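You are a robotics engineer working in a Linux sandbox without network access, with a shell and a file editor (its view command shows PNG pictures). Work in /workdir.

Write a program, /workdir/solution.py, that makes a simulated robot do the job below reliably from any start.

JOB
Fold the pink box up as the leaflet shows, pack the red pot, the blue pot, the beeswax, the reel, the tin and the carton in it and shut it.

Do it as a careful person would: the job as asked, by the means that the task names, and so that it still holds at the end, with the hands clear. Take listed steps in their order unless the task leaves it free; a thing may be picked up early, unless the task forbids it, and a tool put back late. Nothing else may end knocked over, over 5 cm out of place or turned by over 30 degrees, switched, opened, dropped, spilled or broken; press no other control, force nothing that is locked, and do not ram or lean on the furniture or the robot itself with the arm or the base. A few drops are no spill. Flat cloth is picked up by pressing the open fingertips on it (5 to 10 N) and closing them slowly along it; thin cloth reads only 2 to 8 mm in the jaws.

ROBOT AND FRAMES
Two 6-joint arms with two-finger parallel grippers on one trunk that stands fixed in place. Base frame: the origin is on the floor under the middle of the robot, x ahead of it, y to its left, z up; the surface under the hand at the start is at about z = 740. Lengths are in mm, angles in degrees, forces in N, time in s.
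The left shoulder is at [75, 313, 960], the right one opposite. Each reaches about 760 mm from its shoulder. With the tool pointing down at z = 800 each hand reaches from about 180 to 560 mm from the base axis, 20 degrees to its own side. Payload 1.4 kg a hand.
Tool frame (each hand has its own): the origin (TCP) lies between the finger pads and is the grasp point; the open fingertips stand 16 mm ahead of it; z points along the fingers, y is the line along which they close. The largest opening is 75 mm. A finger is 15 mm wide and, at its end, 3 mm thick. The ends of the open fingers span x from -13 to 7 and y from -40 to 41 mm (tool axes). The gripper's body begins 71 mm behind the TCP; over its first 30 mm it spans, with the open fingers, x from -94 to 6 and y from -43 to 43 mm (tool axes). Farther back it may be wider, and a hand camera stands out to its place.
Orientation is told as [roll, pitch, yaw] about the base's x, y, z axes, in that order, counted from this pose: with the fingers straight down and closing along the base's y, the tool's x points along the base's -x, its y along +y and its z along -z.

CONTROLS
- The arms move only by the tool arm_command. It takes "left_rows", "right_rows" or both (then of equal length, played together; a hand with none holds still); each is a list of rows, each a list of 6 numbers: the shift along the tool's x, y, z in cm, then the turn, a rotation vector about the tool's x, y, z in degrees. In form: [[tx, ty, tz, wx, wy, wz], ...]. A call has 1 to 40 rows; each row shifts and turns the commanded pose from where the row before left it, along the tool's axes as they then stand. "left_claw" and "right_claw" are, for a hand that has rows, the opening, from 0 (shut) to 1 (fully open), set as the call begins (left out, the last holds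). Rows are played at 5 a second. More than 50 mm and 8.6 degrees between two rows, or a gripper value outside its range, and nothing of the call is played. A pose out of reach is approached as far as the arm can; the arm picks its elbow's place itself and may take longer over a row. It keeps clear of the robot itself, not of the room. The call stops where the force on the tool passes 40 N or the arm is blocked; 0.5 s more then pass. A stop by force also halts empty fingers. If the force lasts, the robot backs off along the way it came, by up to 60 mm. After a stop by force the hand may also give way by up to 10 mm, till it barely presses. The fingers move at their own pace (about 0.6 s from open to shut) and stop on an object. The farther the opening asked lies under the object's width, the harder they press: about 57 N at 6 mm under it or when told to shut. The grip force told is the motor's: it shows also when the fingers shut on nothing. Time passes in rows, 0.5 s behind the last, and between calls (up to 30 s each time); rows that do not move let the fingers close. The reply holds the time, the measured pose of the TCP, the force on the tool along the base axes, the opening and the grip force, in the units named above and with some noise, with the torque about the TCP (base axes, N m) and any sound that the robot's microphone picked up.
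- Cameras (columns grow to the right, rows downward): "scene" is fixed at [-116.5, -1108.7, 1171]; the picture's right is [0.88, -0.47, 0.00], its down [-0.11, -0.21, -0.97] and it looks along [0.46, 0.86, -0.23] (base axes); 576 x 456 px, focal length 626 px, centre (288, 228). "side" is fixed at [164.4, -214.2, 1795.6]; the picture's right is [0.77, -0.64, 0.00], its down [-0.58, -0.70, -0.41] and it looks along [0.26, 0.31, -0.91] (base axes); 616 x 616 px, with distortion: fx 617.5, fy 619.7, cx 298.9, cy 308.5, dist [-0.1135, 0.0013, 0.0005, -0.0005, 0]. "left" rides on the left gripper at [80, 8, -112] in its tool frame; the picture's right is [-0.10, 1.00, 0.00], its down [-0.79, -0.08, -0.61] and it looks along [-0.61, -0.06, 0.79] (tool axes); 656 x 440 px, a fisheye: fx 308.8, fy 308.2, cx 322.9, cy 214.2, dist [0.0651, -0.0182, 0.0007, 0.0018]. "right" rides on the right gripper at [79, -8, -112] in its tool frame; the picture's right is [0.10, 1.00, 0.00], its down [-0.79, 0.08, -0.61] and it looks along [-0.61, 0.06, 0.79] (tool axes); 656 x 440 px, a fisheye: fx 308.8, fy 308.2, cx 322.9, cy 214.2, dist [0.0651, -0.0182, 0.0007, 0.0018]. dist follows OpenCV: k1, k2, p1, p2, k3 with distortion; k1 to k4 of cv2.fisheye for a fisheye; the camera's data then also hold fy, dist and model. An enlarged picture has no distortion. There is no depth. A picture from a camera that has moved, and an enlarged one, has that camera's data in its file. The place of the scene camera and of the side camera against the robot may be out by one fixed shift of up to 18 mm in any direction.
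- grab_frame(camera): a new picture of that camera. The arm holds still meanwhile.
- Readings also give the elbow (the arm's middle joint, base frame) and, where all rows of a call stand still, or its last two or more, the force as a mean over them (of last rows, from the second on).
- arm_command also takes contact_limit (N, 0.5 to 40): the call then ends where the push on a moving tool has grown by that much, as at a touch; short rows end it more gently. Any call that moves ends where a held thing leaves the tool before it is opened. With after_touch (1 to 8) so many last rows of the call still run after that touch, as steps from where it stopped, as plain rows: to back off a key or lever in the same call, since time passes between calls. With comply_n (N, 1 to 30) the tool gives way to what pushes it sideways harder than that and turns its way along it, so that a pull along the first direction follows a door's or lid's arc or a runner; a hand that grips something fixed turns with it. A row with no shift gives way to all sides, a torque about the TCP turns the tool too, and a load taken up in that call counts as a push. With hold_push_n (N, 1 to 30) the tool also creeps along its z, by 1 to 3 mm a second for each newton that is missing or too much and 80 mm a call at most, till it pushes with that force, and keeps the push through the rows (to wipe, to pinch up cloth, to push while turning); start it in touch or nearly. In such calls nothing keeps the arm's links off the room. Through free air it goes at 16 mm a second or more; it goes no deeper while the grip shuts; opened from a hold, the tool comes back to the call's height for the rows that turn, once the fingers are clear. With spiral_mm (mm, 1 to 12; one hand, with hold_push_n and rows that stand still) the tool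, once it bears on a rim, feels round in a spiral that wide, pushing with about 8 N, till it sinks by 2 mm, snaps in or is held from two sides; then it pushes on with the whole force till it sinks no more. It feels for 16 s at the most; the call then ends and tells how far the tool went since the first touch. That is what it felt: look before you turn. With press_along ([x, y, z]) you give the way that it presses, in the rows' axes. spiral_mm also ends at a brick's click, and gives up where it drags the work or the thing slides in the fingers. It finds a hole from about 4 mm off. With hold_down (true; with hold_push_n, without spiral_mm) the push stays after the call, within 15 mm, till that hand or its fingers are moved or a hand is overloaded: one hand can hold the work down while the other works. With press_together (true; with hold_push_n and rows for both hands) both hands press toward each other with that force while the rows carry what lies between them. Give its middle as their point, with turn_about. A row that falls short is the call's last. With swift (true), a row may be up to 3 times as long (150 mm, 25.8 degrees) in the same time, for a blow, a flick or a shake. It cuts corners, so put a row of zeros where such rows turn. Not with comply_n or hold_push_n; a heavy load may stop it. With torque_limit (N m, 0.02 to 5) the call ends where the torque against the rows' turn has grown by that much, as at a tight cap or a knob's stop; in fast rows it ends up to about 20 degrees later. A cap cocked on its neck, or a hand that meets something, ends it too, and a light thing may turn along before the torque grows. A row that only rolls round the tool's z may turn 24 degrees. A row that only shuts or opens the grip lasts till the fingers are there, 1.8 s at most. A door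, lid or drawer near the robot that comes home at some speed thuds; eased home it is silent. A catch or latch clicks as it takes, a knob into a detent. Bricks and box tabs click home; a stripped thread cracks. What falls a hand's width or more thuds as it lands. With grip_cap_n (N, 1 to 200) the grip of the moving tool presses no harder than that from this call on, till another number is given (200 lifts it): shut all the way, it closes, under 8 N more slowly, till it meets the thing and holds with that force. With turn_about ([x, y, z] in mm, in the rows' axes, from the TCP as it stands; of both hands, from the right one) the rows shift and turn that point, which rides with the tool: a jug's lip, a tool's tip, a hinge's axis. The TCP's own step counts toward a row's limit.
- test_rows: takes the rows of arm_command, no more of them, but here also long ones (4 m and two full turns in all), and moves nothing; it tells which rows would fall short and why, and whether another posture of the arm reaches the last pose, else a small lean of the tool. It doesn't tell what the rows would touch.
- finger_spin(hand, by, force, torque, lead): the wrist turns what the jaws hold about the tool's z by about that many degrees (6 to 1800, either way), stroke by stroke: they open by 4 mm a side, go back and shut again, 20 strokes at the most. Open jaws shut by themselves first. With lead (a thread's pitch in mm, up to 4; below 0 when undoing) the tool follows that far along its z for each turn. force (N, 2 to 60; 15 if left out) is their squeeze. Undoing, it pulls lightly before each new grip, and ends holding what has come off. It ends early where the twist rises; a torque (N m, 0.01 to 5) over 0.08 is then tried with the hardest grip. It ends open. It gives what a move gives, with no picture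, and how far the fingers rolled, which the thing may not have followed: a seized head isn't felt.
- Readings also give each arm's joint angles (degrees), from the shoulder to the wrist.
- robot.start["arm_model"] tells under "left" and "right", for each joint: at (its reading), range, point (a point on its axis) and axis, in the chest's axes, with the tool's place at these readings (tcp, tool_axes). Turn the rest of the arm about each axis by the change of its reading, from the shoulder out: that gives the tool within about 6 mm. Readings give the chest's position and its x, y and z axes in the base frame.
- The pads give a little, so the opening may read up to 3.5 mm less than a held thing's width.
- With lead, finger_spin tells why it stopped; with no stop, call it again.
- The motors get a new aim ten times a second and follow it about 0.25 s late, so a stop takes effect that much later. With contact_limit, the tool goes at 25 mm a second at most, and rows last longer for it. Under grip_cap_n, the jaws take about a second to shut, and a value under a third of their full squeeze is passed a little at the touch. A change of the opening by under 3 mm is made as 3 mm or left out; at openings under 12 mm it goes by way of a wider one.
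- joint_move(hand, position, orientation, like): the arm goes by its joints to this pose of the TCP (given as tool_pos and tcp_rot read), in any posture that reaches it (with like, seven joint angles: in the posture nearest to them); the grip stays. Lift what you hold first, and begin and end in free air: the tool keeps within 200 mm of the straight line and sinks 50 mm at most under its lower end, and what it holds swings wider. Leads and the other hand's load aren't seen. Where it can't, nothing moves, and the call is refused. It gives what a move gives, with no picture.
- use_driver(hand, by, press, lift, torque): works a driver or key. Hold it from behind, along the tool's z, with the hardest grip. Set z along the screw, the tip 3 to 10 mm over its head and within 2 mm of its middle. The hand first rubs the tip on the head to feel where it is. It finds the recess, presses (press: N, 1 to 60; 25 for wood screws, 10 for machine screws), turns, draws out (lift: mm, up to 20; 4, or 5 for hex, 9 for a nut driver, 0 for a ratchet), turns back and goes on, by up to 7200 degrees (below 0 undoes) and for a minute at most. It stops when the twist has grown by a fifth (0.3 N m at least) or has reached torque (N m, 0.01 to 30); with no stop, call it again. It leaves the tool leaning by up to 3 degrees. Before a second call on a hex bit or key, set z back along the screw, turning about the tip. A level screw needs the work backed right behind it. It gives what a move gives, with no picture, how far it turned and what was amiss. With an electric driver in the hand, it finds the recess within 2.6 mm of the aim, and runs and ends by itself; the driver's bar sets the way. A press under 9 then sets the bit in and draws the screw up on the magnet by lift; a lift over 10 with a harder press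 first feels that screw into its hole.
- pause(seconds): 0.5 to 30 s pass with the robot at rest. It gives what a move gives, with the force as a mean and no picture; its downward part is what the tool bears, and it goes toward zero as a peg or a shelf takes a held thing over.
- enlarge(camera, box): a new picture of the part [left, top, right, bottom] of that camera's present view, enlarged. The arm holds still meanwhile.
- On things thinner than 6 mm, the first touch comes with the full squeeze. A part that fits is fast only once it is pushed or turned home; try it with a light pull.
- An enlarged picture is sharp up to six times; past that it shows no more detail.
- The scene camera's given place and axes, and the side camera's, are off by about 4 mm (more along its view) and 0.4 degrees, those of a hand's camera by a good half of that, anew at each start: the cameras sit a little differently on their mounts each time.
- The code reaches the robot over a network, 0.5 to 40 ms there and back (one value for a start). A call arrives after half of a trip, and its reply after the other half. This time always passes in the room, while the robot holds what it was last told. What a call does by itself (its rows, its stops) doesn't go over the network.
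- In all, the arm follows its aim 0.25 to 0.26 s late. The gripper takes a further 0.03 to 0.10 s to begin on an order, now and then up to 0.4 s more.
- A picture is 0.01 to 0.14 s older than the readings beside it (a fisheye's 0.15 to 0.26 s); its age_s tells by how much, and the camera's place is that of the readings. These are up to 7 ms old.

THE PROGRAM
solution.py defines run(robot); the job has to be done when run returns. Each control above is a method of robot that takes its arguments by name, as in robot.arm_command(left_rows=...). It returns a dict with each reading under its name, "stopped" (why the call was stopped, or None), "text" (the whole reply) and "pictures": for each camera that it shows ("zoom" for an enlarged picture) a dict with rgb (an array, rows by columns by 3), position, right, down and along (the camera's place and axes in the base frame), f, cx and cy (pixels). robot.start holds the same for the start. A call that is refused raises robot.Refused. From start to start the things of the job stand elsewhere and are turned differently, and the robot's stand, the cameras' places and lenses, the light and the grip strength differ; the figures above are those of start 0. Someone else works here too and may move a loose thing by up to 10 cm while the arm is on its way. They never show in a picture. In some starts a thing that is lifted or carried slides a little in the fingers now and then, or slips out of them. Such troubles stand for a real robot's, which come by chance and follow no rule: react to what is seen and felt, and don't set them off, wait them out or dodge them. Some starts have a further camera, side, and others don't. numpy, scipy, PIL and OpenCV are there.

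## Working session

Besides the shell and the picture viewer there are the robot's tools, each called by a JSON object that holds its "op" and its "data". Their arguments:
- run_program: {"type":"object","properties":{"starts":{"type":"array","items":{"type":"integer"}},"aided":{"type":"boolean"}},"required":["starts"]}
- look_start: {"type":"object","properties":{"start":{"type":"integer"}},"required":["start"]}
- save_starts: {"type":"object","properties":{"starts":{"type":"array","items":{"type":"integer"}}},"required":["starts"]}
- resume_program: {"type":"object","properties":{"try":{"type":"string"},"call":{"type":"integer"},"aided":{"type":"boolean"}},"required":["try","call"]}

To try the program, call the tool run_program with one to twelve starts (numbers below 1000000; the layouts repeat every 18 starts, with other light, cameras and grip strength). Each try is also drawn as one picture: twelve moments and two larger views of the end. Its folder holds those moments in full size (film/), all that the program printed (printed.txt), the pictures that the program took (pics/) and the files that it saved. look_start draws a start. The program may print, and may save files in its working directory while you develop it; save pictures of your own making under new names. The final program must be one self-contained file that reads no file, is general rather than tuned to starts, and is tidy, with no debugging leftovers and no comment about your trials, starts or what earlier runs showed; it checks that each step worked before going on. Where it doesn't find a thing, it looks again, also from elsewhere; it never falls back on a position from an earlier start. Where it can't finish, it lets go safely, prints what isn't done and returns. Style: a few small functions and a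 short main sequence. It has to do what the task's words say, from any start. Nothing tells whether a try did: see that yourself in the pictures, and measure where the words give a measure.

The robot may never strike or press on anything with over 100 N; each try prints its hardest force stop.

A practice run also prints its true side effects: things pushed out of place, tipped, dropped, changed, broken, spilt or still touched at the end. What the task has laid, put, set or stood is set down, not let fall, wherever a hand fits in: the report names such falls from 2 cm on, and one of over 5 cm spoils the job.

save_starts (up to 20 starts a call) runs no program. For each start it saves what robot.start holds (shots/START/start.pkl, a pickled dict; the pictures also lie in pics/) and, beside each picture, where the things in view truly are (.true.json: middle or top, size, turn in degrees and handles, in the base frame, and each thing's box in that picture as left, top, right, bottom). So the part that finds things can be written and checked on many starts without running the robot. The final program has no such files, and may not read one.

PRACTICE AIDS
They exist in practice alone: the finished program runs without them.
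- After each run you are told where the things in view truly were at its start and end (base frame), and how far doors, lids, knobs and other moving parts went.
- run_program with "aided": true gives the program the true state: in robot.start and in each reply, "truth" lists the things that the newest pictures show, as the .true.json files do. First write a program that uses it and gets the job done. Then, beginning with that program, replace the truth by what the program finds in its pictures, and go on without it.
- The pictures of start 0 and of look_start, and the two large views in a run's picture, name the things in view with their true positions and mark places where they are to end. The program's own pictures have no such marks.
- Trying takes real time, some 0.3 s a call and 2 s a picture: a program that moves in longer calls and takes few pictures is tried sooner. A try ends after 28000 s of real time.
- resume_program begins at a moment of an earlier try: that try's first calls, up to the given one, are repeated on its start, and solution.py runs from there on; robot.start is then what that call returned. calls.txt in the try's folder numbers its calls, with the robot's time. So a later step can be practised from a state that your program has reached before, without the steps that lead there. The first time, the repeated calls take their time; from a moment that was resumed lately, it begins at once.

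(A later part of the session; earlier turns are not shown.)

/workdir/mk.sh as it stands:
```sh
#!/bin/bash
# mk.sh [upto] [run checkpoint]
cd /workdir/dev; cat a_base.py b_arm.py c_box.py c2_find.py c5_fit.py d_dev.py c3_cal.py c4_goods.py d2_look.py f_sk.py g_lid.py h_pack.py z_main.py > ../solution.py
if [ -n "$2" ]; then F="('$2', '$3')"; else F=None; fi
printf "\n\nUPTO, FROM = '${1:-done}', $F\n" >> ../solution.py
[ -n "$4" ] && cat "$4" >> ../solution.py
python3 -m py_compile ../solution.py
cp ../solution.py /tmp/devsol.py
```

View /workdir/runs/094_start68/film.png

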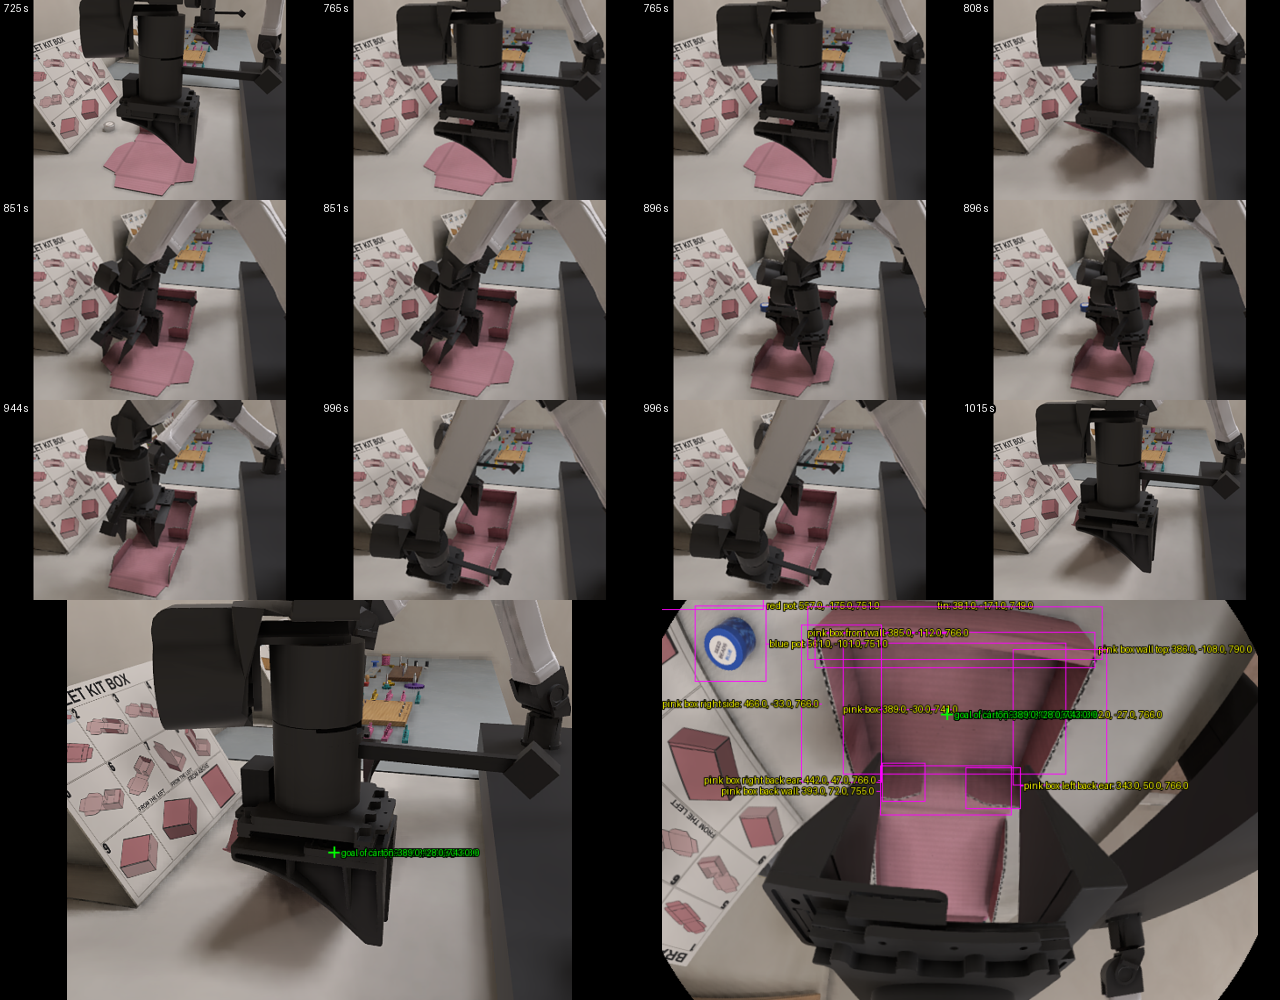

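```bash
cd /workdir && ./mk.sh done
```

```text
(no output)
```

{"op": "run_program", "data": {"starts": [90,91,92,93,94,95,96,97,98,99], "aided": true}}

```text
start 90: the program crashed; ended at 396 s after 231 calls; force stops 0; side effects: kit box back is still touched; picture: runs/095_start90/film.png
truly, at the start (base frame, mm): pink box middle [386.0, -24.0, 741.0], turned 5.0 degrees; red pot middle [537.0, 235.0, 751.0], turned -177.0 degrees; pink box inside top [386.0, -22.0, 743.0], turned 5.0 degrees; blue pot middle [512.0, 352.0, 751.0], turned 20.0 degrees; beeswax middle [591.0, -194.0, 749.0], turned 19.0 degrees; reel middle [608.0, 58.0, 750.0], turned 126.0 degrees; tin middle [535.0, 51.0, 749.0], turned -180.0 degrees; carton middle [607.0, -77.0, 750.0], turned 64.0 degrees; pink box lid flap middle [360.0, 277.0, 741.0], turned to 0.0 degrees (shut 90.0, open 0.0); pink box left front ear middle [295.0, -139.0, 741.0], turned to -0.0 degrees (shut 90.0, open 0.0); pink box lid middle [368.0, 182.0, 741.0], turned to 0.0 degrees (shut 90.0, open 0.0); pink box left side middle [286.0, -32.0, 741.0], turned to -0.0 degrees (shut 90.0, open 0.0); pink box front wall middle [395.0, -129.0, 741.0], turned to -0.0 degrees (shut 90.0, open 0.0); pink box wall top middle [398.0, -156.0, 741.0], turned to -0.0 degrees (shut 90.0, open 0.0); pink box left lid wing middle [278.0, 177.0, 741.0], turned to 0.0 degrees (shut 90.0, open 0.0); pink box right lid wing middle [458.0, 193.0, 741.0], turned to 0.0 degrees (shut 90.0, open 0.0)
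truly, at the end (base frame, mm): pink box middle [389.0, -42.0, 741.0], turned -2.0 degrees; red pot middle [568.0, 128.0, 751.0], turned 172.0 degrees; pink box inside top [390.0, -40.0, 743.0], turned -2.0 degrees; blue pot middle [512.0, 352.0, 751.0], turned 20.0 degrees; beeswax middle [591.0, -194.0, 749.0], turned 19.0 degrees; reel middle [608.0, 58.0, 750.0], turned 126.0 degrees; tin middle [518.0, -318.0, 749.0], turned 142.0 degrees; carton middle [607.0, -77.0, 750.0], turned 64.0 degrees; pink box back wall middle [393.0, 64.0, 741.0], turned to -0.0 degrees (shut 90.0, open 0.0); pink box right back ear middle [477.0, 59.0, 765.0], turned to -14.9 degrees (shut 90.0, open 0.0); pink box lid middle [397.0, 164.0, 741.0], turned to 0.1 degrees (shut 90.0, open 0.0); pink box left back ear middle [299.0, 61.0, 765.0], turned to -38.0 degrees (shut 90.0, open 0.0); pink box front wall middle [386.0, -148.0, 742.0], turned to 0.1 degrees (shut 90.0, open 0.0); pink box wall top middle [385.0, -175.0, 742.0], turned to -0.0 degrees (shut 90.0, open 0.0); pink box right front ear middle [472.0, -151.0, 765.0], turned to -18.2 degrees (shut 90.0, open 0.0); pink box left lid wing middle [306.0, 170.0, 742.0], turned to 0.4 degrees (shut 90.0, open 0.0)
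truly, parts that move: pink box lid flap turns from 90 (shut) to 0 (open) degrees: 0 at the start, 0 to 0.3 on the way, 0.2 at the end; pink box left front ear turns from 90 (shut) to 0 (open) degrees: -0 at the start, -69.9 to -0 on the way, -38 at the end; pink box lid turns from 90 (shut) to 0 (open) degrees: 0 at the start, -0.3 to 0.1 on the way, 0.1 at the end; pink box left side turns from 90 (shut) to 0 (open) degrees: -0 at the start, -0 to 159.6 on the way, 88.8 at the end; pink box front wall turns from 90 (shut) to 0 (open) degrees: -0 at the start, -0 to 0.3 on the way, 0.1 at the end; pink box wall top turns from 90 (shut) to 0 (open) degrees: -0 at the start, -0 to -0 on the way, -0 at the end; pink box left lid wing turns from 90 (shut) to 0 (open) degrees: 0 at the start, 0 to 0.5 on the way, 0.4 at the end; pink box right lid wing turns from 90 (shut) to 0 (open) degrees: 0 at the start, 0 to 0.6 on the way, 0.5 at the end
Traceback (most recent call last):
  File "solution.py", line 1908, in run
    step(bot)
    ~~~~^^^^^
  File "solution.py", line 1895, in <lambda>
    STEPS = [('found', find_all), ('cleared', clear_table), ('laid', lay_out), ('sides', fold_sides), ('fears', lambda bot: fold_ears(bot, bot.front, 'fear')), ('bears', lambda bot: fold_ears(bot, bot.back, 'bear')),
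                                                                                                                            ~~~~~~~~~^^^^^^^^^^^^^^^^^^^^^^^^
  File "solution.py", line 1220, in fold_ears
    look(bot, h, d * 75, ['side+', 'side-', *ears])
    ~~~~^^^^^^^^^^^^^^^^^^^^^^^^^^^^^^^^^^^^^^^^^^^
  File "solution.py", line 1036, in look
    for hull in [g.hull(5) for g in bot.goods] + [apply(bot.box, TRAY)] * (v > 200):
                                                 ~~~~~~~~~~~~~~~~~~~~~~~^~~~~~~~~~~
TypeError: can't multiply sequence by non-int of type 'numpy.bool'

start 91: the program crashed; ended at 336 s after 195 calls; force stops 0; side effects: kit box back is still touched; picture: runs/095_start91/film.png
truly, at the start (base frame, mm): pink box middle [385.0, -34.0, 741.0], turned -15.0 degrees; red pot middle [639.0, 81.0, 751.0], turned -147.0 degrees; pink box inside top [386.0, -32.0, 743.0], turned -15.0 degrees; blue pot middle [632.0, -15.0, 751.0], turned 95.0 degrees; beeswax middle [605.0, -109.0, 749.0], turned 114.0 degrees; reel middle [597.0, 172.0, 750.0], turned -11.0 degrees; tin middle [530.0, -170.0, 749.0], turned 162.0 degrees; carton middle [640.0, -225.0, 750.0], turned 173.0 degrees; pink box left back ear middle [316.0, 94.0, 741.0], turned to 0.0 degrees (shut 90.0, open 0.0); pink box left side middle [288.0, -8.0, 741.0], turned to -0.0 degrees (shut 90.0, open 0.0); pink box back wall middle [413.0, 68.0, 741.0], turned to -0.0 degrees (shut 90.0, open 0.0); pink box left lid wing middle [352.0, 192.0, 741.0], turned to 0.0 degrees (shut 90.0, open 0.0); pink box lid middle [439.0, 165.0, 741.0], turned to 0.0 degrees (shut 90.0, open 0.0); pink box left front ear middle [260.0, -111.0, 741.0], turned to -0.0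 degrees (shut 90.0, open 0.0); pink box wall top middle [351.0, -162.0, 741.0], turned to -0.0 degrees (shut 90.0, open 0.0); pink box inner wall middle [344.0, -188.0, 741.0], turned to 0.0 degrees (shut 90.0, open 0.0)
truly, at the end (base frame, mm): pink box middle [373.0, -35.0, 741.0], turned -3.0 degrees; red pot middle [639.0, 81.0, 751.0], turned -147.0 degrees; pink box inside top [373.0, -33.0, 743.0], turned -3.0 degrees; blue pot middle [632.0, -15.0, 751.0], turned 95.0 degrees; beeswax middle [605.0, -109.0, 749.0], turned 114.0 degrees; reel middle [597.0, 172.0, 750.0], turned -11.0 degrees; tin middle [516.0, -212.0, 749.0], turned 158.0 degrees; carton middle [640.0, -225.0, 750.0], turned 173.0 degrees; pink box back wall middle [378.0, 71.0, 741.0], turned to -0.0 degrees (shut 90.0, open 0.0); pink box right back ear middle [461.0, 66.0, 765.0], turned to -13.5 degrees (shut 90.0, open 0.0); pink box lid middle [382.0, 171.0, 742.0], turned to 0.2 degrees (shut 90.0, open 0.0); pink box left back ear middle [284.0, 69.0, 765.0], turned to -38.0 degrees (shut 90.0, open 0.0); pink box front wall middle [368.0, -141.0, 742.0], turned to 0.0 degrees (shut 90.0, open 0.0); pink box wall top middle [367.0, -168.0, 742.0], turned to -0.0 degrees (shut 90.0, open 0.0); pink box right front ear middle [454.0, -145.0, 765.0], turned to -17.3 degrees (shut 90.0, open 0.0); pink box left lid wing middle [292.0, 178.0, 742.0], turned to 0.1 degrees (shut 90.0, open 0.0)
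truly, parts that move: pink box left back ear turns from 90 (shut) to 0 (open) degrees: 0 at the start, -71.2 to 0.2 on the way, -38 at the end; pink box left side turns from 90 (shut) to 0 (open) degrees: -0 at the start, -0 to 159.7 on the way, 88.9 at the end; pink box back wall turns from 90 (shut) to 0 (open) degrees: -0 at the start, -0 to 0.4 on the way, -0 at the end; pink box left lid wing turns from 90 (shut) to 0 (open) degrees: 0 at the start, 0 to 0.2 on the way, 0.1 at the end; pink box lid turns from 90 (shut) to 0 (open) degrees: 0 at the start, -0.4 to 0.2 on the way, 0.2 at the end; pink box left front ear turns from 90 (shut) to 0 (open) degrees: -0 at the start, -71.2 to 0.2 on the way, -38 at the end; pink box wall top turns from 90 (shut) to 0 (open) degrees: -0 at the start, -0 to -0 on the way, -0 at the end; pink box inner wall turns from 90 (shut) to 0 (open) degrees: 0 at the start, 0 to 0 on the way, -0 at the end
Traceback (most recent call last):
  File "solution.py", line 1908, in run
    step(bot)
    ~~~~^^^^^
  File "solution.py", line 1895, in <lambda>
    STEPS = [('found', find_all), ('cleared', clear_table), ('laid', lay_out), ('sides', fold_sides), ('fears', lambda bot: fold_ears(bot, bot.front, 'fear')), ('bears', lambda bot: fold_ears(bot, bot.back, 'bear')),
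                                                                                                                            ~~~~~~~~~^^^^^^^^^^^^^^^^^^^^^^^^
  File "solution.py", line 1220, in fold_ears
    look(bot, h, d * 75, ['side+', 'side-', *ears])
    ~~~~^^^^^^^^^^^^^^^^^^^^^^^^^^^^^^^^^^^^^^^^^^^
  File "solution.py", line 1036, in look
    for hull in [g.hull(5) for g in bot.goods] + [apply(bot.box, TRAY)] * (v > 200):
                                                 ~~~~~~~~~~~~~~~~~~~~~~~^~~~~~~~~~~
TypeError: can't multiply sequence by non-int of type 'numpy.bool'

start 92: the program crashed; ended at 279 s after 161 calls; force stops 0; side effects: kit box back is still touched; picture: runs/095_start92/film.png
truly, at the start (base frame, mm): pink box middle [446.0, -51.0, 741.0], turned -13.0 degrees; red pot middle [702.0, 137.0, 751.0], turned 158.0 degrees; pink box inside top [446.0, -49.0, 743.0], turned -13.0 degrees; blue pot middle [625.0, -87.0, 751.0], turned 131.0 degrees; beeswax middle [581.0, -231.0, 749.0], turned 137.0 degrees; reel middle [727.0, -65.0, 750.0], turned 64.0 degrees; tin middle [650.0, -266.0, 749.0], turned -176.0 degrees; carton middle [575.0, -318.0, 750.0], turned 4.0 degrees; purple t-shirt middle [497.0, 569.0, 765.0], its own corners (two of the hem, then the upper outer ends) [[430.0, 567.0, 742.0], [496.0, 544.0, 767.0], [474.0, 649.0, 741.0], [476.0, 491.0, 741.0]], the middle of its top edge [567.0, 641.0, 741.0], 20% lying open; teal peg bar middle [486.0, -628.0, 753.0], turned -87.0 degrees; pink box left lid wing middle [405.0, 174.0, 741.0], turned to 0.0 degrees (shut 90.0, open 0.0); pink box lid flap middle [514.0, 243.0, 741.0], turned to 0.0 degrees (shut 90.0, open 0.0); pink peg bar middle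 [536.0, -632.0, 753.0], turned 88.0 degrees; pink box inner wall middle [409.0, -207.0, 741.0], turned to 0.0 degrees (shut 90.0, open 0.0); pink box lid middle [493.0, 150.0, 741.0], turned to 0.0 degrees (shut 90.0, open 0.0); pink box wall top middle [416.0, -181.0, 741.0], turned to -0.0 degrees (shut 90.0, open 0.0)
truly, at the end (base frame, mm): pink box middle [382.0, -39.0, 741.0], turned 1.0 degrees; red pot middle [702.0, 137.0, 751.0], turned 158.0 degrees; pink box inside top [381.0, -38.0, 743.0], turned 1.0 degrees; blue pot middle [625.0, -87.0, 751.0], turned 131.0 degrees; beeswax middle [581.0, -231.0, 749.0], turned 137.0 degrees; reel middle [727.0, -65.0, 750.0], turned 64.0 degrees; tin middle [650.0, -266.0, 749.0], turned -176.0 degrees; carton middle [575.0, -318.0, 750.0], turned 4.0 degrees; pink box back wall middle [380.0, 66.0, 741.0], turned to -0.0 degrees (shut 90.0, open 0.0); pink box lid middle [378.0, 167.0, 742.0], turned to 0.3 degrees (shut 90.0, open 0.0); pink box right back ear middle [465.0, 66.0, 765.0], turned to -16.0 degrees (shut 90.0, open 0.0); pink box left back ear middle [286.0, 58.0, 765.0], turned to -39.6 degrees (shut 90.0, open 0.0); pink box front wall middle [383.0, -145.0, 742.0], turned to 0.0 degrees (shut 90.0, open 0.0); pink box wall top middle [384.0, -173.0, 742.0], turned to -0.0 degrees (shut 90.0, open 0.0); pink box right front ear middle [470.0, -144.0, 765.0], turned to -18.7 degrees (shut 90.0, open 0.0); pink box left front ear middle [288.0, -142.0, 766.0], turned to -39.6 degrees (shut 90.0, open 0.0)
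truly, parts that move: pink box left lid wing turns from 90 (shut) to 0 (open) degrees: 0 at the start, 0 to 0.3 on the way, 0.2 at the end; pink box lid flap turns from 90 (shut) to 0 (open) degrees: 0 at the start, 0 to 0.4 on the way, 0.3 at the end; pink box inner wall turns from 90 (shut) to 0 (open) degrees: 0 at the start, 0 to 0 on the way, -0 at the end; pink box lid turns from 90 (shut) to 0 (open) degrees: 0 at the start, -0.4 to 0.3 on the way, 0.3 at the end; pink box wall top turns from 90 (shut) to 0 (open) degrees: -0 at the start, -0 to -0 on the way, -0 at the end; pink box left front ear turns from 90 (shut) to 0 (open) degrees: -0 at the start, -78 to -0 on the way, -39.6 at the end; pink box left back ear turns from 90 (shut) to 0 (open) degrees: 0 at the start, -78 to 0.3 on the way, -39.6 at the end; pink box left side turns from 90 (shut) to 0 (open) degrees: -0 at the start, -0 to 161 on the way, 90 at the end
Traceback (most recent call last):
  File "solution.py", line 1908, in run
    step(bot)
    ~~~~^^^^^
  File "solution.py", line 1895, in <lambda>
    STEPS = [('found', find_all), ('cleared', clear_table), ('laid', lay_out), ('sides', fold_sides), ('fears', lambda bot: fold_ears(bot, bot.front, 'fear')), ('bears', lambda bot: fold_ears(bot, bot.back, 'bear')),
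                                                                                                                            ~~~~~~~~~^^^^^^^^^^^^^^^^^^^^^^^^
  File "solution.py", line 1220, in fold_ears
    look(bot, h, d * 75, ['side+', 'side-', *ears])
    ~~~~^^^^^^^^^^^^^^^^^^^^^^^^^^^^^^^^^^^^^^^^^^^
  File "solution.py", line 1036, in look
    for hull in [g.hull(5) for g in bot.goods] + [apply(bot.box, TRAY)] * (v > 200):
                                                 ~~~~~~~~~~~~~~~~~~~~~~~^~~~~~~~~~~
TypeError: can't multiply sequence by non-int of type 'numpy.bool'

start 93: the program crashed; ended at 351 s after 212 calls; force stops 1, the hardest at 40 N; side effects: kit box back is still touched; picture: runs/095_start93/film.png
truly, at the start (base frame, mm): pink box middle [401.0, 26.0, 741.0], turned 29.0 degrees; red pot middle [600.0, 360.0, 751.0], turned -87.0 degrees; pink box inside top [400.0, 27.0, 743.0], turned 29.0 degrees; blue pot middle [676.0, 117.0, 751.0], turned 113.0 degrees; beeswax middle [611.0, -129.0, 749.0], turned -129.0 degrees; reel middle [589.0, 82.0, 750.0], turned 80.0 degrees; tin middle [605.0, 296.0, 749.0], turned 70.0 degrees; carton middle [639.0, -10.0, 750.0], turned -139.0 degrees; pink box right lid wing middle [379.0, 253.0, 741.0], turned to 0.0 degrees (shut 90.0, open 0.0); pink box left front ear middle [364.0, -117.0, 741.0], turned to -0.0 degrees (shut 90.0, open 0.0); pink box left side middle [312.0, -23.0, 741.0], turned to -0.0 degrees (shut 90.0, open 0.0); pink box lid middle [301.0, 206.0, 741.0], turned to -0.0 degrees (shut 90.0, open 0.0); pink box right back ear middle [438.0, 166.0, 741.0], turned to 0.0 degrees (shut 90.0, open 0.0); pink box lid flap middle [255.0, 290.0,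 741.0], turned to 0.0 degrees (shut 90.0, open 0.0); pink box front wall middle [451.0, -67.0, 741.0], turned to -0.0 degrees (shut 90.0, open 0.0); pink box wall top middle [465.0, -91.0, 741.0], turned to -0.0 degrees (shut 90.0, open 0.0)
truly, at the end (base frame, mm): pink box middle [387.0, -43.0, 741.0], turned 1.0 degrees; red pot middle [600.0, 360.0, 751.0], turned -87.0 degrees; pink box inside top [387.0, -41.0, 743.0], turned 1.0 degrees; blue pot middle [676.0, 117.0, 751.0], turned 113.0 degrees; beeswax middle [611.0, -129.0, 749.0], turned -129.0 degrees; reel middle [589.0, 82.0, 750.0], turned 80.0 degrees; tin middle [605.0, 296.0, 749.0], turned 70.0 degrees; carton middle [639.0, -10.0, 750.0], turned -139.0 degrees; pink box back wall middle [385.0, 63.0, 741.0], turned to -0.0 degrees (shut 90.0, open 0.0); pink box right back ear middle [469.0, 63.0, 765.0], turned to -14.7 degrees (shut 90.0, open 0.0); pink box lid middle [384.0, 164.0, 742.0], turned to 0.2 degrees (shut 90.0, open 0.0); pink box left back ear middle [292.0, 55.0, 765.0], turned to -38.4 degrees (shut 90.0, open 0.0); pink box front wall middle [388.0, -149.0, 742.0], turned to 0.0 degrees (shut 90.0, open 0.0); pink box wall top middle [389.0, -176.0, 742.0], turned to -0.0 degrees (shut 90.0, open 0.0); pink box right front ear middle [475.0, -148.0, 765.0], turned to -17.6 degrees (shut 90.0, open 0.0); pink box right lid wing middle [474.0, 168.0, 742.0], turned to 0.3 degrees (shut 90.0, open 0.0)
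truly, parts that move: pink box right lid wing turns from 90 (shut) to 0 (open) degrees: 0 at the start, 0 to 0.4 on the way, 0.3 at the end; pink box left front ear turns from 90 (shut) to 0 (open) degrees: -0 at the start, -73.4 to 0.2 on the way, -38.4 at the end; pink box left side turns from 90 (shut) to 0 (open) degrees: -0 at the start, -0 to 160.2 on the way, 88.9 at the end; pink box lid turns from 90 (shut) to 0 (open) degrees: -0 at the start, -0.3 to 0.2 on the way, 0.2 at the end; pink box right back ear turns from 90 (shut) to 0 (open) degrees: 0 at the start, -31.6 to 0.3 on the way, -14.7 at the end; pink box lid flap turns from 90 (shut) to 0 (open) degrees: 0 at the start, 0 to 0.5 on the way, 0.4 at the end; pink box front wall turns from 90 (shut) to 0 (open) degrees: -0 at the start, -0 to 0.2 on the way, 0 at the end; pink box wall top turns from 90 (shut) to 0 (open) degrees: -0 at the start, -0 to -0 on the way, -0 at the end
Traceback (most recent call last):
  File "solution.py", line 1908, in run
    step(bot)
    ~~~~^^^^^
  File "solution.py", line 1895, in <lambda>
    STEPS = [('found', find_all), ('cleared', clear_table), ('laid', lay_out), ('sides', fold_sides), ('fears', lambda bot: fold_ears(bot, bot.front, 'fear')), ('bears', lambda bot: fold_ears(bot, bot.back, 'bear')),
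                                                                                                                            ~~~~~~~~~^^^^^^^^^^^^^^^^^^^^^^^^
  File "solution.py", line 1220, in fold_ears
    look(bot, h, d * 75, ['side+', 'side-', *ears])
    ~~~~^^^^^^^^^^^^^^^^^^^^^^^^^^^^^^^^^^^^^^^^^^^
  File "solution.py", line 1036, in look
    for hull in [g.hull(5) for g in bot.goods] + [apply(bot.box, TRAY)] * (v > 200):
                                                 ~~~~~~~~~~~~~~~~~~~~~~~^~~~~~~~~~~
TypeError: can't multiply sequence by non-int of type 'numpy.bool'

start 94: the program crashed; ended at 298 s after 176 calls; force stops 0; side effects: kit box back is still touched; picture: runs/095_start94/film.png
truly, at the start (base frame, mm): pink box middle [369.0, -75.0, 741.0], turned -10.0 degrees; red pot middle [560.0, 60.0, 751.0], turned -143.0 degrees; pink box inside top [369.0, -74.0, 743.0], turned -10.0 degrees; blue pot middle [561.0, -37.0, 751.0], turned -4.0 degrees; beeswax middle [541.0, -313.0, 749.0], turned 22.0 degrees; reel middle [577.0, 238.0, 750.0], turned 22.0 degrees; tin middle [576.0, -145.0, 749.0], turned -73.0 degrees; carton middle [666.0, -89.0, 750.0], turned -138.0 degrees; pink box wall top middle [346.0, -207.0, 741.0], turned to -0.0 degrees (shut 90.0, open 0.0); pink box inner wall middle [341.0, -233.0, 741.0], turned to 0.0 degrees (shut 90.0, open 0.0); pink box front wall middle [351.0, -180.0, 741.0], turned to -0.0 degrees (shut 90.0, open 0.0); pink box left front ear middle [251.0, -164.0, 741.0], turned to -0.0 degrees (shut 90.0, open 0.0); pink box right front ear middle [450.0, -199.0, 741.0], turned to -0.0 degrees (shut 90.0, open 0.0); pink box left lid wing middle [316.0, 146.0, 741.0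], turned to 0.0 degrees (shut 90.0, open 0.0); pink box left side middle [270.0, -58.0, 741.0], turned to -0.0 degrees (shut 90.0, open 0.0); pink box left back ear middle [288.0, 45.0, 741.0], turned to 0.0 degrees (shut 90.0, open 0.0)
truly, at the end (base frame, mm): pink box middle [375.0, -41.0, 741.0], turned -1.0 degrees; red pot middle [560.0, 60.0, 751.0], turned -143.0 degrees; pink box inside top [375.0, -39.0, 743.0], turned -1.0 degrees; blue pot middle [561.0, -37.0, 751.0], turned -4.0 degrees; beeswax middle [541.0, -313.0, 749.0], turned 22.0 degrees; reel middle [577.0, 238.0, 750.0], turned 22.0 degrees; tin middle [576.0, -145.0, 749.0], turned -73.0 degrees; carton middle [666.0, -89.0, 750.0], turned -138.0 degrees; pink box back wall middle [377.0, 65.0, 741.0], turned to -0.0 degrees (shut 90.0, open 0.0); pink box right back ear middle [461.0, 62.0, 765.0], turned to -14.5 degrees (shut 90.0, open 0.0); pink box lid middle [379.0, 166.0, 742.0], turned to 0.2 degrees (shut 90.0, open 0.0); pink box left back ear middle [283.0, 60.0, 765.0], turned to -39.1 degrees (shut 90.0, open 0.0); pink box front wall middle [373.0, -147.0, 742.0], turned to 0.0 degrees (shut 90.0, open 0.0); pink box wall top middle [373.0, -174.0, 742.0], turned to -0.0 degrees (shut 90.0, open 0.0); pink box right front ear middle [459.0, -148.0, 765.0], turned to -16.7 degrees (shut 90.0, open 0.0); pink box left lid wing middle [288.0, 170.0, 742.0], turned to 0.3 degrees (shut 90.0, open 0.0)
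truly, parts that move: pink box wall top turns from 90 (shut) to 0 (open) degrees: -0 at the start, -0 to -0 on the way, -0 at the end; pink box inner wall turns from 90 (shut) to 0 (open) degrees: 0 at the start, 0 to 0 on the way, -0 at the end; pink box front wall turns from 90 (shut) to 0 (open) degrees: -0 at the start, -0 to 0.1 on the way, 0 at the end; pink box left front ear turns from 90 (shut) to 0 (open) degrees: -0 at the start, -76.9 to -0 on the way, -39.1 at the end; pink box right front ear turns from 90 (shut) to 0 (open) degrees: -0 at the start, -37.6 to -0 on the way, -16.7 at the end; pink box left lid wing turns from 90 (shut) to 0 (open) degrees: 0 at the start, 0 to 0.3 on the way, 0.3 at the end; pink box left side turns from 90 (shut) to 0 (open) degrees: -0 at the start, -0 to 160.8 on the way, 89.5 at the end; pink box left back ear turns from 90 (shut) to 0 (open) degrees: 0 at the start, -76.9 to 0.2 on the way, -39.1 at the end
Traceback (most recent call last):
  File "solution.py", line 1908, in run
    step(bot)
    ~~~~^^^^^
  File "solution.py", line 1895, in <lambda>
    STEPS = [('found', find_all), ('cleared', clear_table), ('laid', lay_out), ('sides', fold_sides), ('fears', lambda bot: fold_ears(bot, bot.front, 'fear')), ('bears', lambda bot: fold_ears(bot, bot.back, 'bear')),
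                                                                                                                            ~~~~~~~~~^^^^^^^^^^^^^^^^^^^^^^^^
  File "solution.py", line 1220, in fold_ears
    look(bot, h, d * 75, ['side+', 'side-', *ears])
    ~~~~^^^^^^^^^^^^^^^^^^^^^^^^^^^^^^^^^^^^^^^^^^^
  File "solution.py", line 1036, in look
    for hull in [g.hull(5) for g in bot.goods] + [apply(bot.box, TRAY)] * (v > 200):
                                                 ~~~~~~~~~~~~~~~~~~~~~~~^~~~~~~~~~~
TypeError: can't multiply sequence by non-int of type 'numpy.bool'

start 95: the program crashed; ended at 388 s after 222 calls; force stops 0; side effects: kit box back is still touched; picture: runs/095_start95/film.png
truly, at the start (base frame, mm): pink box middle [372.0, 26.0, 741.0], turned -12.0 degrees; red pot middle [597.0, 183.0, 751.0], turned -40.0 degrees; pink box inside top [372.0, 28.0, 743.0], turned -12.0 degrees; blue pot middle [603.0, 39.0, 751.0], turned 51.0 degrees; beeswax middle [510.0, -207.0, 749.0], turned 157.0 degrees; reel middle [564.0, 111.0, 750.0], turned 7.0 degrees; tin middle [611.0, -105.0, 749.0], turned -166.0 degrees; carton middle [537.0, -111.0, 750.0], turned -169.0 degrees; teal peg bar middle [386.0, -528.0, 753.0], turned -87.0 degrees; pink peg bar middle [436.0, -532.0, 753.0], turned 88.0 degrees; purple t-shirt middle [397.0, 669.0, 765.0], its own corners (two of the hem, then the upper outer ends) [[330.0, 667.0, 742.0], [396.0, 644.0, 767.0], [374.0, 749.0, 741.0], [376.0, 591.0, 741.0]], the middle of its top edge [467.0, 742.0, 741.0], 20% lying open; pink peg bar middle [486.0, -528.0, 753.0], turned -89.0 degrees; yellow peg bar middle [536.0, -532.0, 753.0], turned -87.0 degrees; pink box lid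 flap middle [433.0, 322.0, 741.0], turned to 0.0 degrees (shut 90.0, open 0.0); teal peg bar middle [586.0, -528.0, 753.0], turned -92.0 degrees; pink box left lid wing middle [326.0, 250.0, 741.0], turned to 0.0 degrees (shut 90.0, open 0.0)
truly, at the end (base frame, mm): pink box middle [381.0, -44.0, 741.0], turned -4.0 degrees; red pot middle [597.0, 183.0, 751.0], turned -40.0 degrees; pink box inside top [381.0, -42.0, 743.0], turned -4.0 degrees; blue pot middle [603.0, 39.0, 751.0], turned 51.0 degrees; beeswax middle [571.0, -177.0, 749.0], turned 160.0 degrees; reel middle [569.0, 110.0, 750.0], turned 7.0 degrees; tin middle [611.0, -105.0, 749.0], turned -166.0 degrees; carton middle [523.0, -318.0, 750.0], turned 179.0 degrees; pink box back wall middle [388.0, 62.0, 741.0], turned to -0.0 degrees (shut 90.0, open 0.0); pink box right back ear middle [472.0, 54.0, 765.0], turned to -14.9 degrees (shut 90.0, open 0.0); pink box lid middle [396.0, 162.0, 742.0], turned to 0.1 degrees (shut 90.0, open 0.0); pink box left back ear middle [294.0, 62.0, 765.0], turned to -39.0 degrees (shut 90.0, open 0.0); pink box front wall middle [373.0, -149.0, 742.0], turned to 0.1 degrees (shut 90.0, open 0.0); pink box wall top middle [371.0, -177.0, 742.0], turned to 0.0 degrees (shut 90.0, open 0.0); pink box right front ear middle [459.0, -156.0, 765.0], turned to -18.5 degrees (shut 90.0, open 0.0); pink box left front ear middle [278.0, -137.0, 765.0], turned to -39.0 degrees (shut 90.0, open 0.0)
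truly, parts that move: pink box lid flap turns from 90 (shut) to 0 (open) degrees: 0 at the start, 0 to 0.4 on the way, 0.3 at the end; pink box left lid wing turns from 90 (shut) to 0 (open) degrees: 0 at the start, 0 to 0.3 on the way, 0.2 at the end; pink box left back ear turns from 90 (shut) to 0 (open) degrees: 0 at the start, -76.7 to 0.3 on the way, -39 at the end; pink box wall top turns from 90 (shut) to 0 (open) degrees: -0 at the start, -0 to -0 on the way, 0 at the end; pink box inner wall turns from 90 (shut) to 0 (open) degrees: 0 at the start, 0 to 0 on the way, -0 at the end; pink box front wall turns from 90 (shut) to 0 (open) degrees: -0 at the start, -0 to 0.3 on the way, 0.1 at the end; pink box left front ear turns from 90 (shut) to 0 (open) degrees: -0 at the start, -76.7 to -0 on the way, -39 at the end; pink box back wall turns from 90 (shut) to 0 (open) degrees: -0 at the start, -0 to 0.3 on the way, -0 at the end
Traceback (most recent call last):
  File "solution.py", line 1908, in run
    step(bot)
    ~~~~^^^^^
  File "solution.py", line 1895, in <lambda>
    STEPS = [('found', find_all), ('cleared', clear_table), ('laid', lay_out), ('sides', fold_sides), ('fears', lambda bot: fold_ears(bot, bot.front, 'fear')), ('bears', lambda bot: fold_ears(bot, bot.back, 'bear')),
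                                                                                                                            ~~~~~~~~~^^^^^^^^^^^^^^^^^^^^^^^^
  File "solution.py", line 1220, in fold_ears
    look(bot, h, d * 75, ['side+', 'side-', *ears])
    ~~~~^^^^^^^^^^^^^^^^^^^^^^^^^^^^^^^^^^^^^^^^^^^
  File "solution.py", line 1036, in look
    for hull in [g.hull(5) for g in bot.goods] + [apply(bot.box, TRAY)] * (v > 200):
                                                 ~~~~~~~~~~~~~~~~~~~~~~~^~~~~~~~~~~
TypeError: can't multiply sequence by non-int of type 'numpy.bool'

start 96: the program crashed; ended at 321 s after 194 calls; force stops 1, the hardest at 40 N; side effects: kit box back is still touched; picture: runs/095_start96/film.png
truly, at the start (base frame, mm): pink box middle [391.0, -122.0, 741.0], turned 20.0 degrees; red pot middle [603.0, -155.0, 751.0], turned -132.0 degrees; pink box inside top [390.0, -120.0, 743.0], turned 20.0 degrees; blue pot middle [656.0, -3.0, 751.0], turned -93.0 degrees; beeswax middle [564.0, -310.0, 749.0], turned 87.0 degrees; reel middle [617.0, 156.0, 750.0], turned 88.0 degrees; tin middle [617.0, -226.0, 749.0], turned 75.0 degrees; carton middle [563.0, -53.0, 750.0], turned -70.0 degrees; pink box lid middle [321.0, 72.0, 741.0], turned to 0.0 degrees (shut 90.0, open 0.0); pink box left front ear middle [333.0, -257.0, 741.0], turned to -0.0 degrees (shut 90.0, open 0.0); pink box left side middle [296.0, -156.0, 741.0], turned to -0.0 degrees (shut 90.0, open 0.0); pink box right lid wing middle [405.0, 106.0, 741.0], turned to 0.0 degrees (shut 90.0, open 0.0); pink box left lid wing middle [234.0, 44.0, 741.0], turned to 0.0 degrees (shut 90.0, open 0.0); pink box back wall middle [355.0, -22.0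, 741.0], turned to -0.0 degrees (shut 90.0, open 0.0); pink box lid flap middle [288.0, 162.0, 741.0], turned to 0.0 degrees (shut 90.0, open 0.0); pink box front wall middle [427.0, -221.0, 741.0], turned to -0.0 degrees (shut 90.0, open 0.0)
truly, at the end (base frame, mm): pink box middle [390.0, -42.0, 741.0], turned 1.0 degrees; red pot middle [603.0, -155.0, 751.0], turned -132.0 degrees; pink box inside top [390.0, -40.0, 743.0], turned 1.0 degrees; blue pot middle [656.0, -3.0, 751.0], turned -93.0 degrees; beeswax middle [564.0, -310.0, 749.0], turned 87.0 degrees; reel middle [617.0, 156.0, 750.0], turned 88.0 degrees; tin middle [617.0, -226.0, 749.0], turned 75.0 degrees; carton middle [563.0, -53.0, 750.0], turned -70.0 degrees; pink box back wall middle [389.0, 64.0, 741.0], turned to -0.0 degrees (shut 90.0, open 0.0); pink box lid middle [387.0, 165.0, 742.0], turned to 0.2 degrees (shut 90.0, open 0.0); pink box right back ear middle [473.0, 64.0, 765.0], turned to -14.8 degrees (shut 90.0, open 0.0); pink box left back ear middle [295.0, 56.0, 765.0], turned to -38.5 degrees (shut 90.0, open 0.0); pink box front wall middle [392.0, -147.0, 742.0], turned to 0.0 degrees (shut 90.0, open 0.0); pink box wall top middle [392.0, -175.0, 742.0], turned to -0.0 degrees (shut 90.0, open 0.0); pink box right front ear middle [478.0, -146.0, 765.0], turned to -17.2 degrees (shut 90.0, open 0.0); pink box left lid wing middle [297.0, 166.0, 742.0], turned to 0.3 degrees (shut 90.0, open 0.0)
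truly, parts that move: pink box lid turns from 90 (shut) to 0 (open) degrees: 0 at the start, -0.3 to 0.2 on the way, 0.2 at the end; pink box left front ear turns from 90 (shut) to 0 (open) degrees: -0 at the start, -74.2 to -0 on the way, -38.5 at the end; pink box left side turns from 90 (shut) to 0 (open) degrees: -0 at the start, -0 to 160.4 on the way, 89.2 at the end; pink box right lid wing turns from 90 (shut) to 0 (open) degrees: 0 at the start, 0 to 0.4 on the way, 0.3 at the end; pink box left lid wing turns from 90 (shut) to 0 (open) degrees: 0 at the start, 0 to 0.3 on the way, 0.3 at the end; pink box back wall turns from 90 (shut) to 0 (open) degrees: -0 at the start, -0 to 0.3 on the way, -0 at the end; pink box lid flap turns from 90 (shut) to 0 (open) degrees: 0 at the start, 0 to 0.4 on the way, 0.3 at the end; pink box front wall turns from 90 (shut) to 0 (open) degrees: -0 at the start, -0 to 0.2 on the way, 0 at the end
Traceback (most recent call last):
  File "solution.py", line 1908, in run
    step(bot)
    ~~~~^^^^^
  File "solution.py", line 1895, in <lambda>
    STEPS = [('found', find_all), ('cleared', clear_table), ('laid', lay_out), ('sides', fold_sides), ('fears', lambda bot: fold_ears(bot, bot.front, 'fear')), ('bears', lambda bot: fold_ears(bot, bot.back, 'bear')),
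                                                                                                                            ~~~~~~~~~^^^^^^^^^^^^^^^^^^^^^^^^
  File "solution.py", line 1220, in fold_ears
    look(bot, h, d * 75, ['side+', 'side-', *ears])
    ~~~~^^^^^^^^^^^^^^^^^^^^^^^^^^^^^^^^^^^^^^^^^^^
  File "solution.py", line 1036, in look
    for hull in [g.hull(5) for g in bot.goods] + [apply(bot.box, TRAY)] * (v > 200):
                                                 ~~~~~~~~~~~~~~~~~~~~~~~^~~~~~~~~~~
TypeError: can't multiply sequence by non-int of type 'numpy.bool'

start 97: the program crashed; ended at 355 s after 206 calls; force stops 0; side effects: kit box back is still touched; picture: runs/095_start97/film.png
truly, at the start (base frame, mm): pink box middle [412.0, -73.0, 741.0], turned 14.0 degrees; red pot middle [551.0, 137.0, 751.0], turned 111.0 degrees; pink box inside top [412.0, -72.0, 743.0], turned 14.0 degrees; blue pot middle [646.0, 150.0, 751.0], turned 173.0 degrees; beeswax middle [608.0, -199.0, 749.0], turned 101.0 degrees; reel middle [554.0, 213.0, 750.0], turned -159.0 degrees; tin middle [645.0, -263.0, 749.0], turned -57.0 degrees; carton middle [617.0, -20.0, 750.0], turned -153.0 degrees; pink box left front ear middle [339.0, -201.0, 741.0], turned to -0.0 degrees (shut 90.0, open 0.0); purple t-shirt middle [447.0, 569.0, 765.0], its own corners (two of the hem, then the upper outer ends) [[380.0, 567.0, 742.0], [446.0, 544.0, 767.0], [424.0, 649.0, 741.0], [426.0, 491.0, 741.0]], the middle of its top edge [517.0, 641.0, 741.0], 20% lying open; pink box front wall middle [437.0, -176.0, 741.0], turned to -0.0 degrees (shut 90.0, open 0.0); pink box wall top middle [443.0, -203.0, 741.0], turned to -0.0 degrees (shut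 90.0, open 0.0); pink box left side middle [314.0, -97.0, 741.0], turned to -0.0 degrees (shut 90.0, open 0.0); pink box inner wall middle [450.0, -229.0, 741.0], turned to 0.0 degrees (shut 90.0, open 0.0); pink box right front ear middle [535.0, -154.0, 741.0], turned to -0.0 degrees (shut 90.0, open 0.0); pink box left back ear middle [290.0, 5.0, 741.0], turned to 0.0 degrees (shut 90.0, open 0.0)
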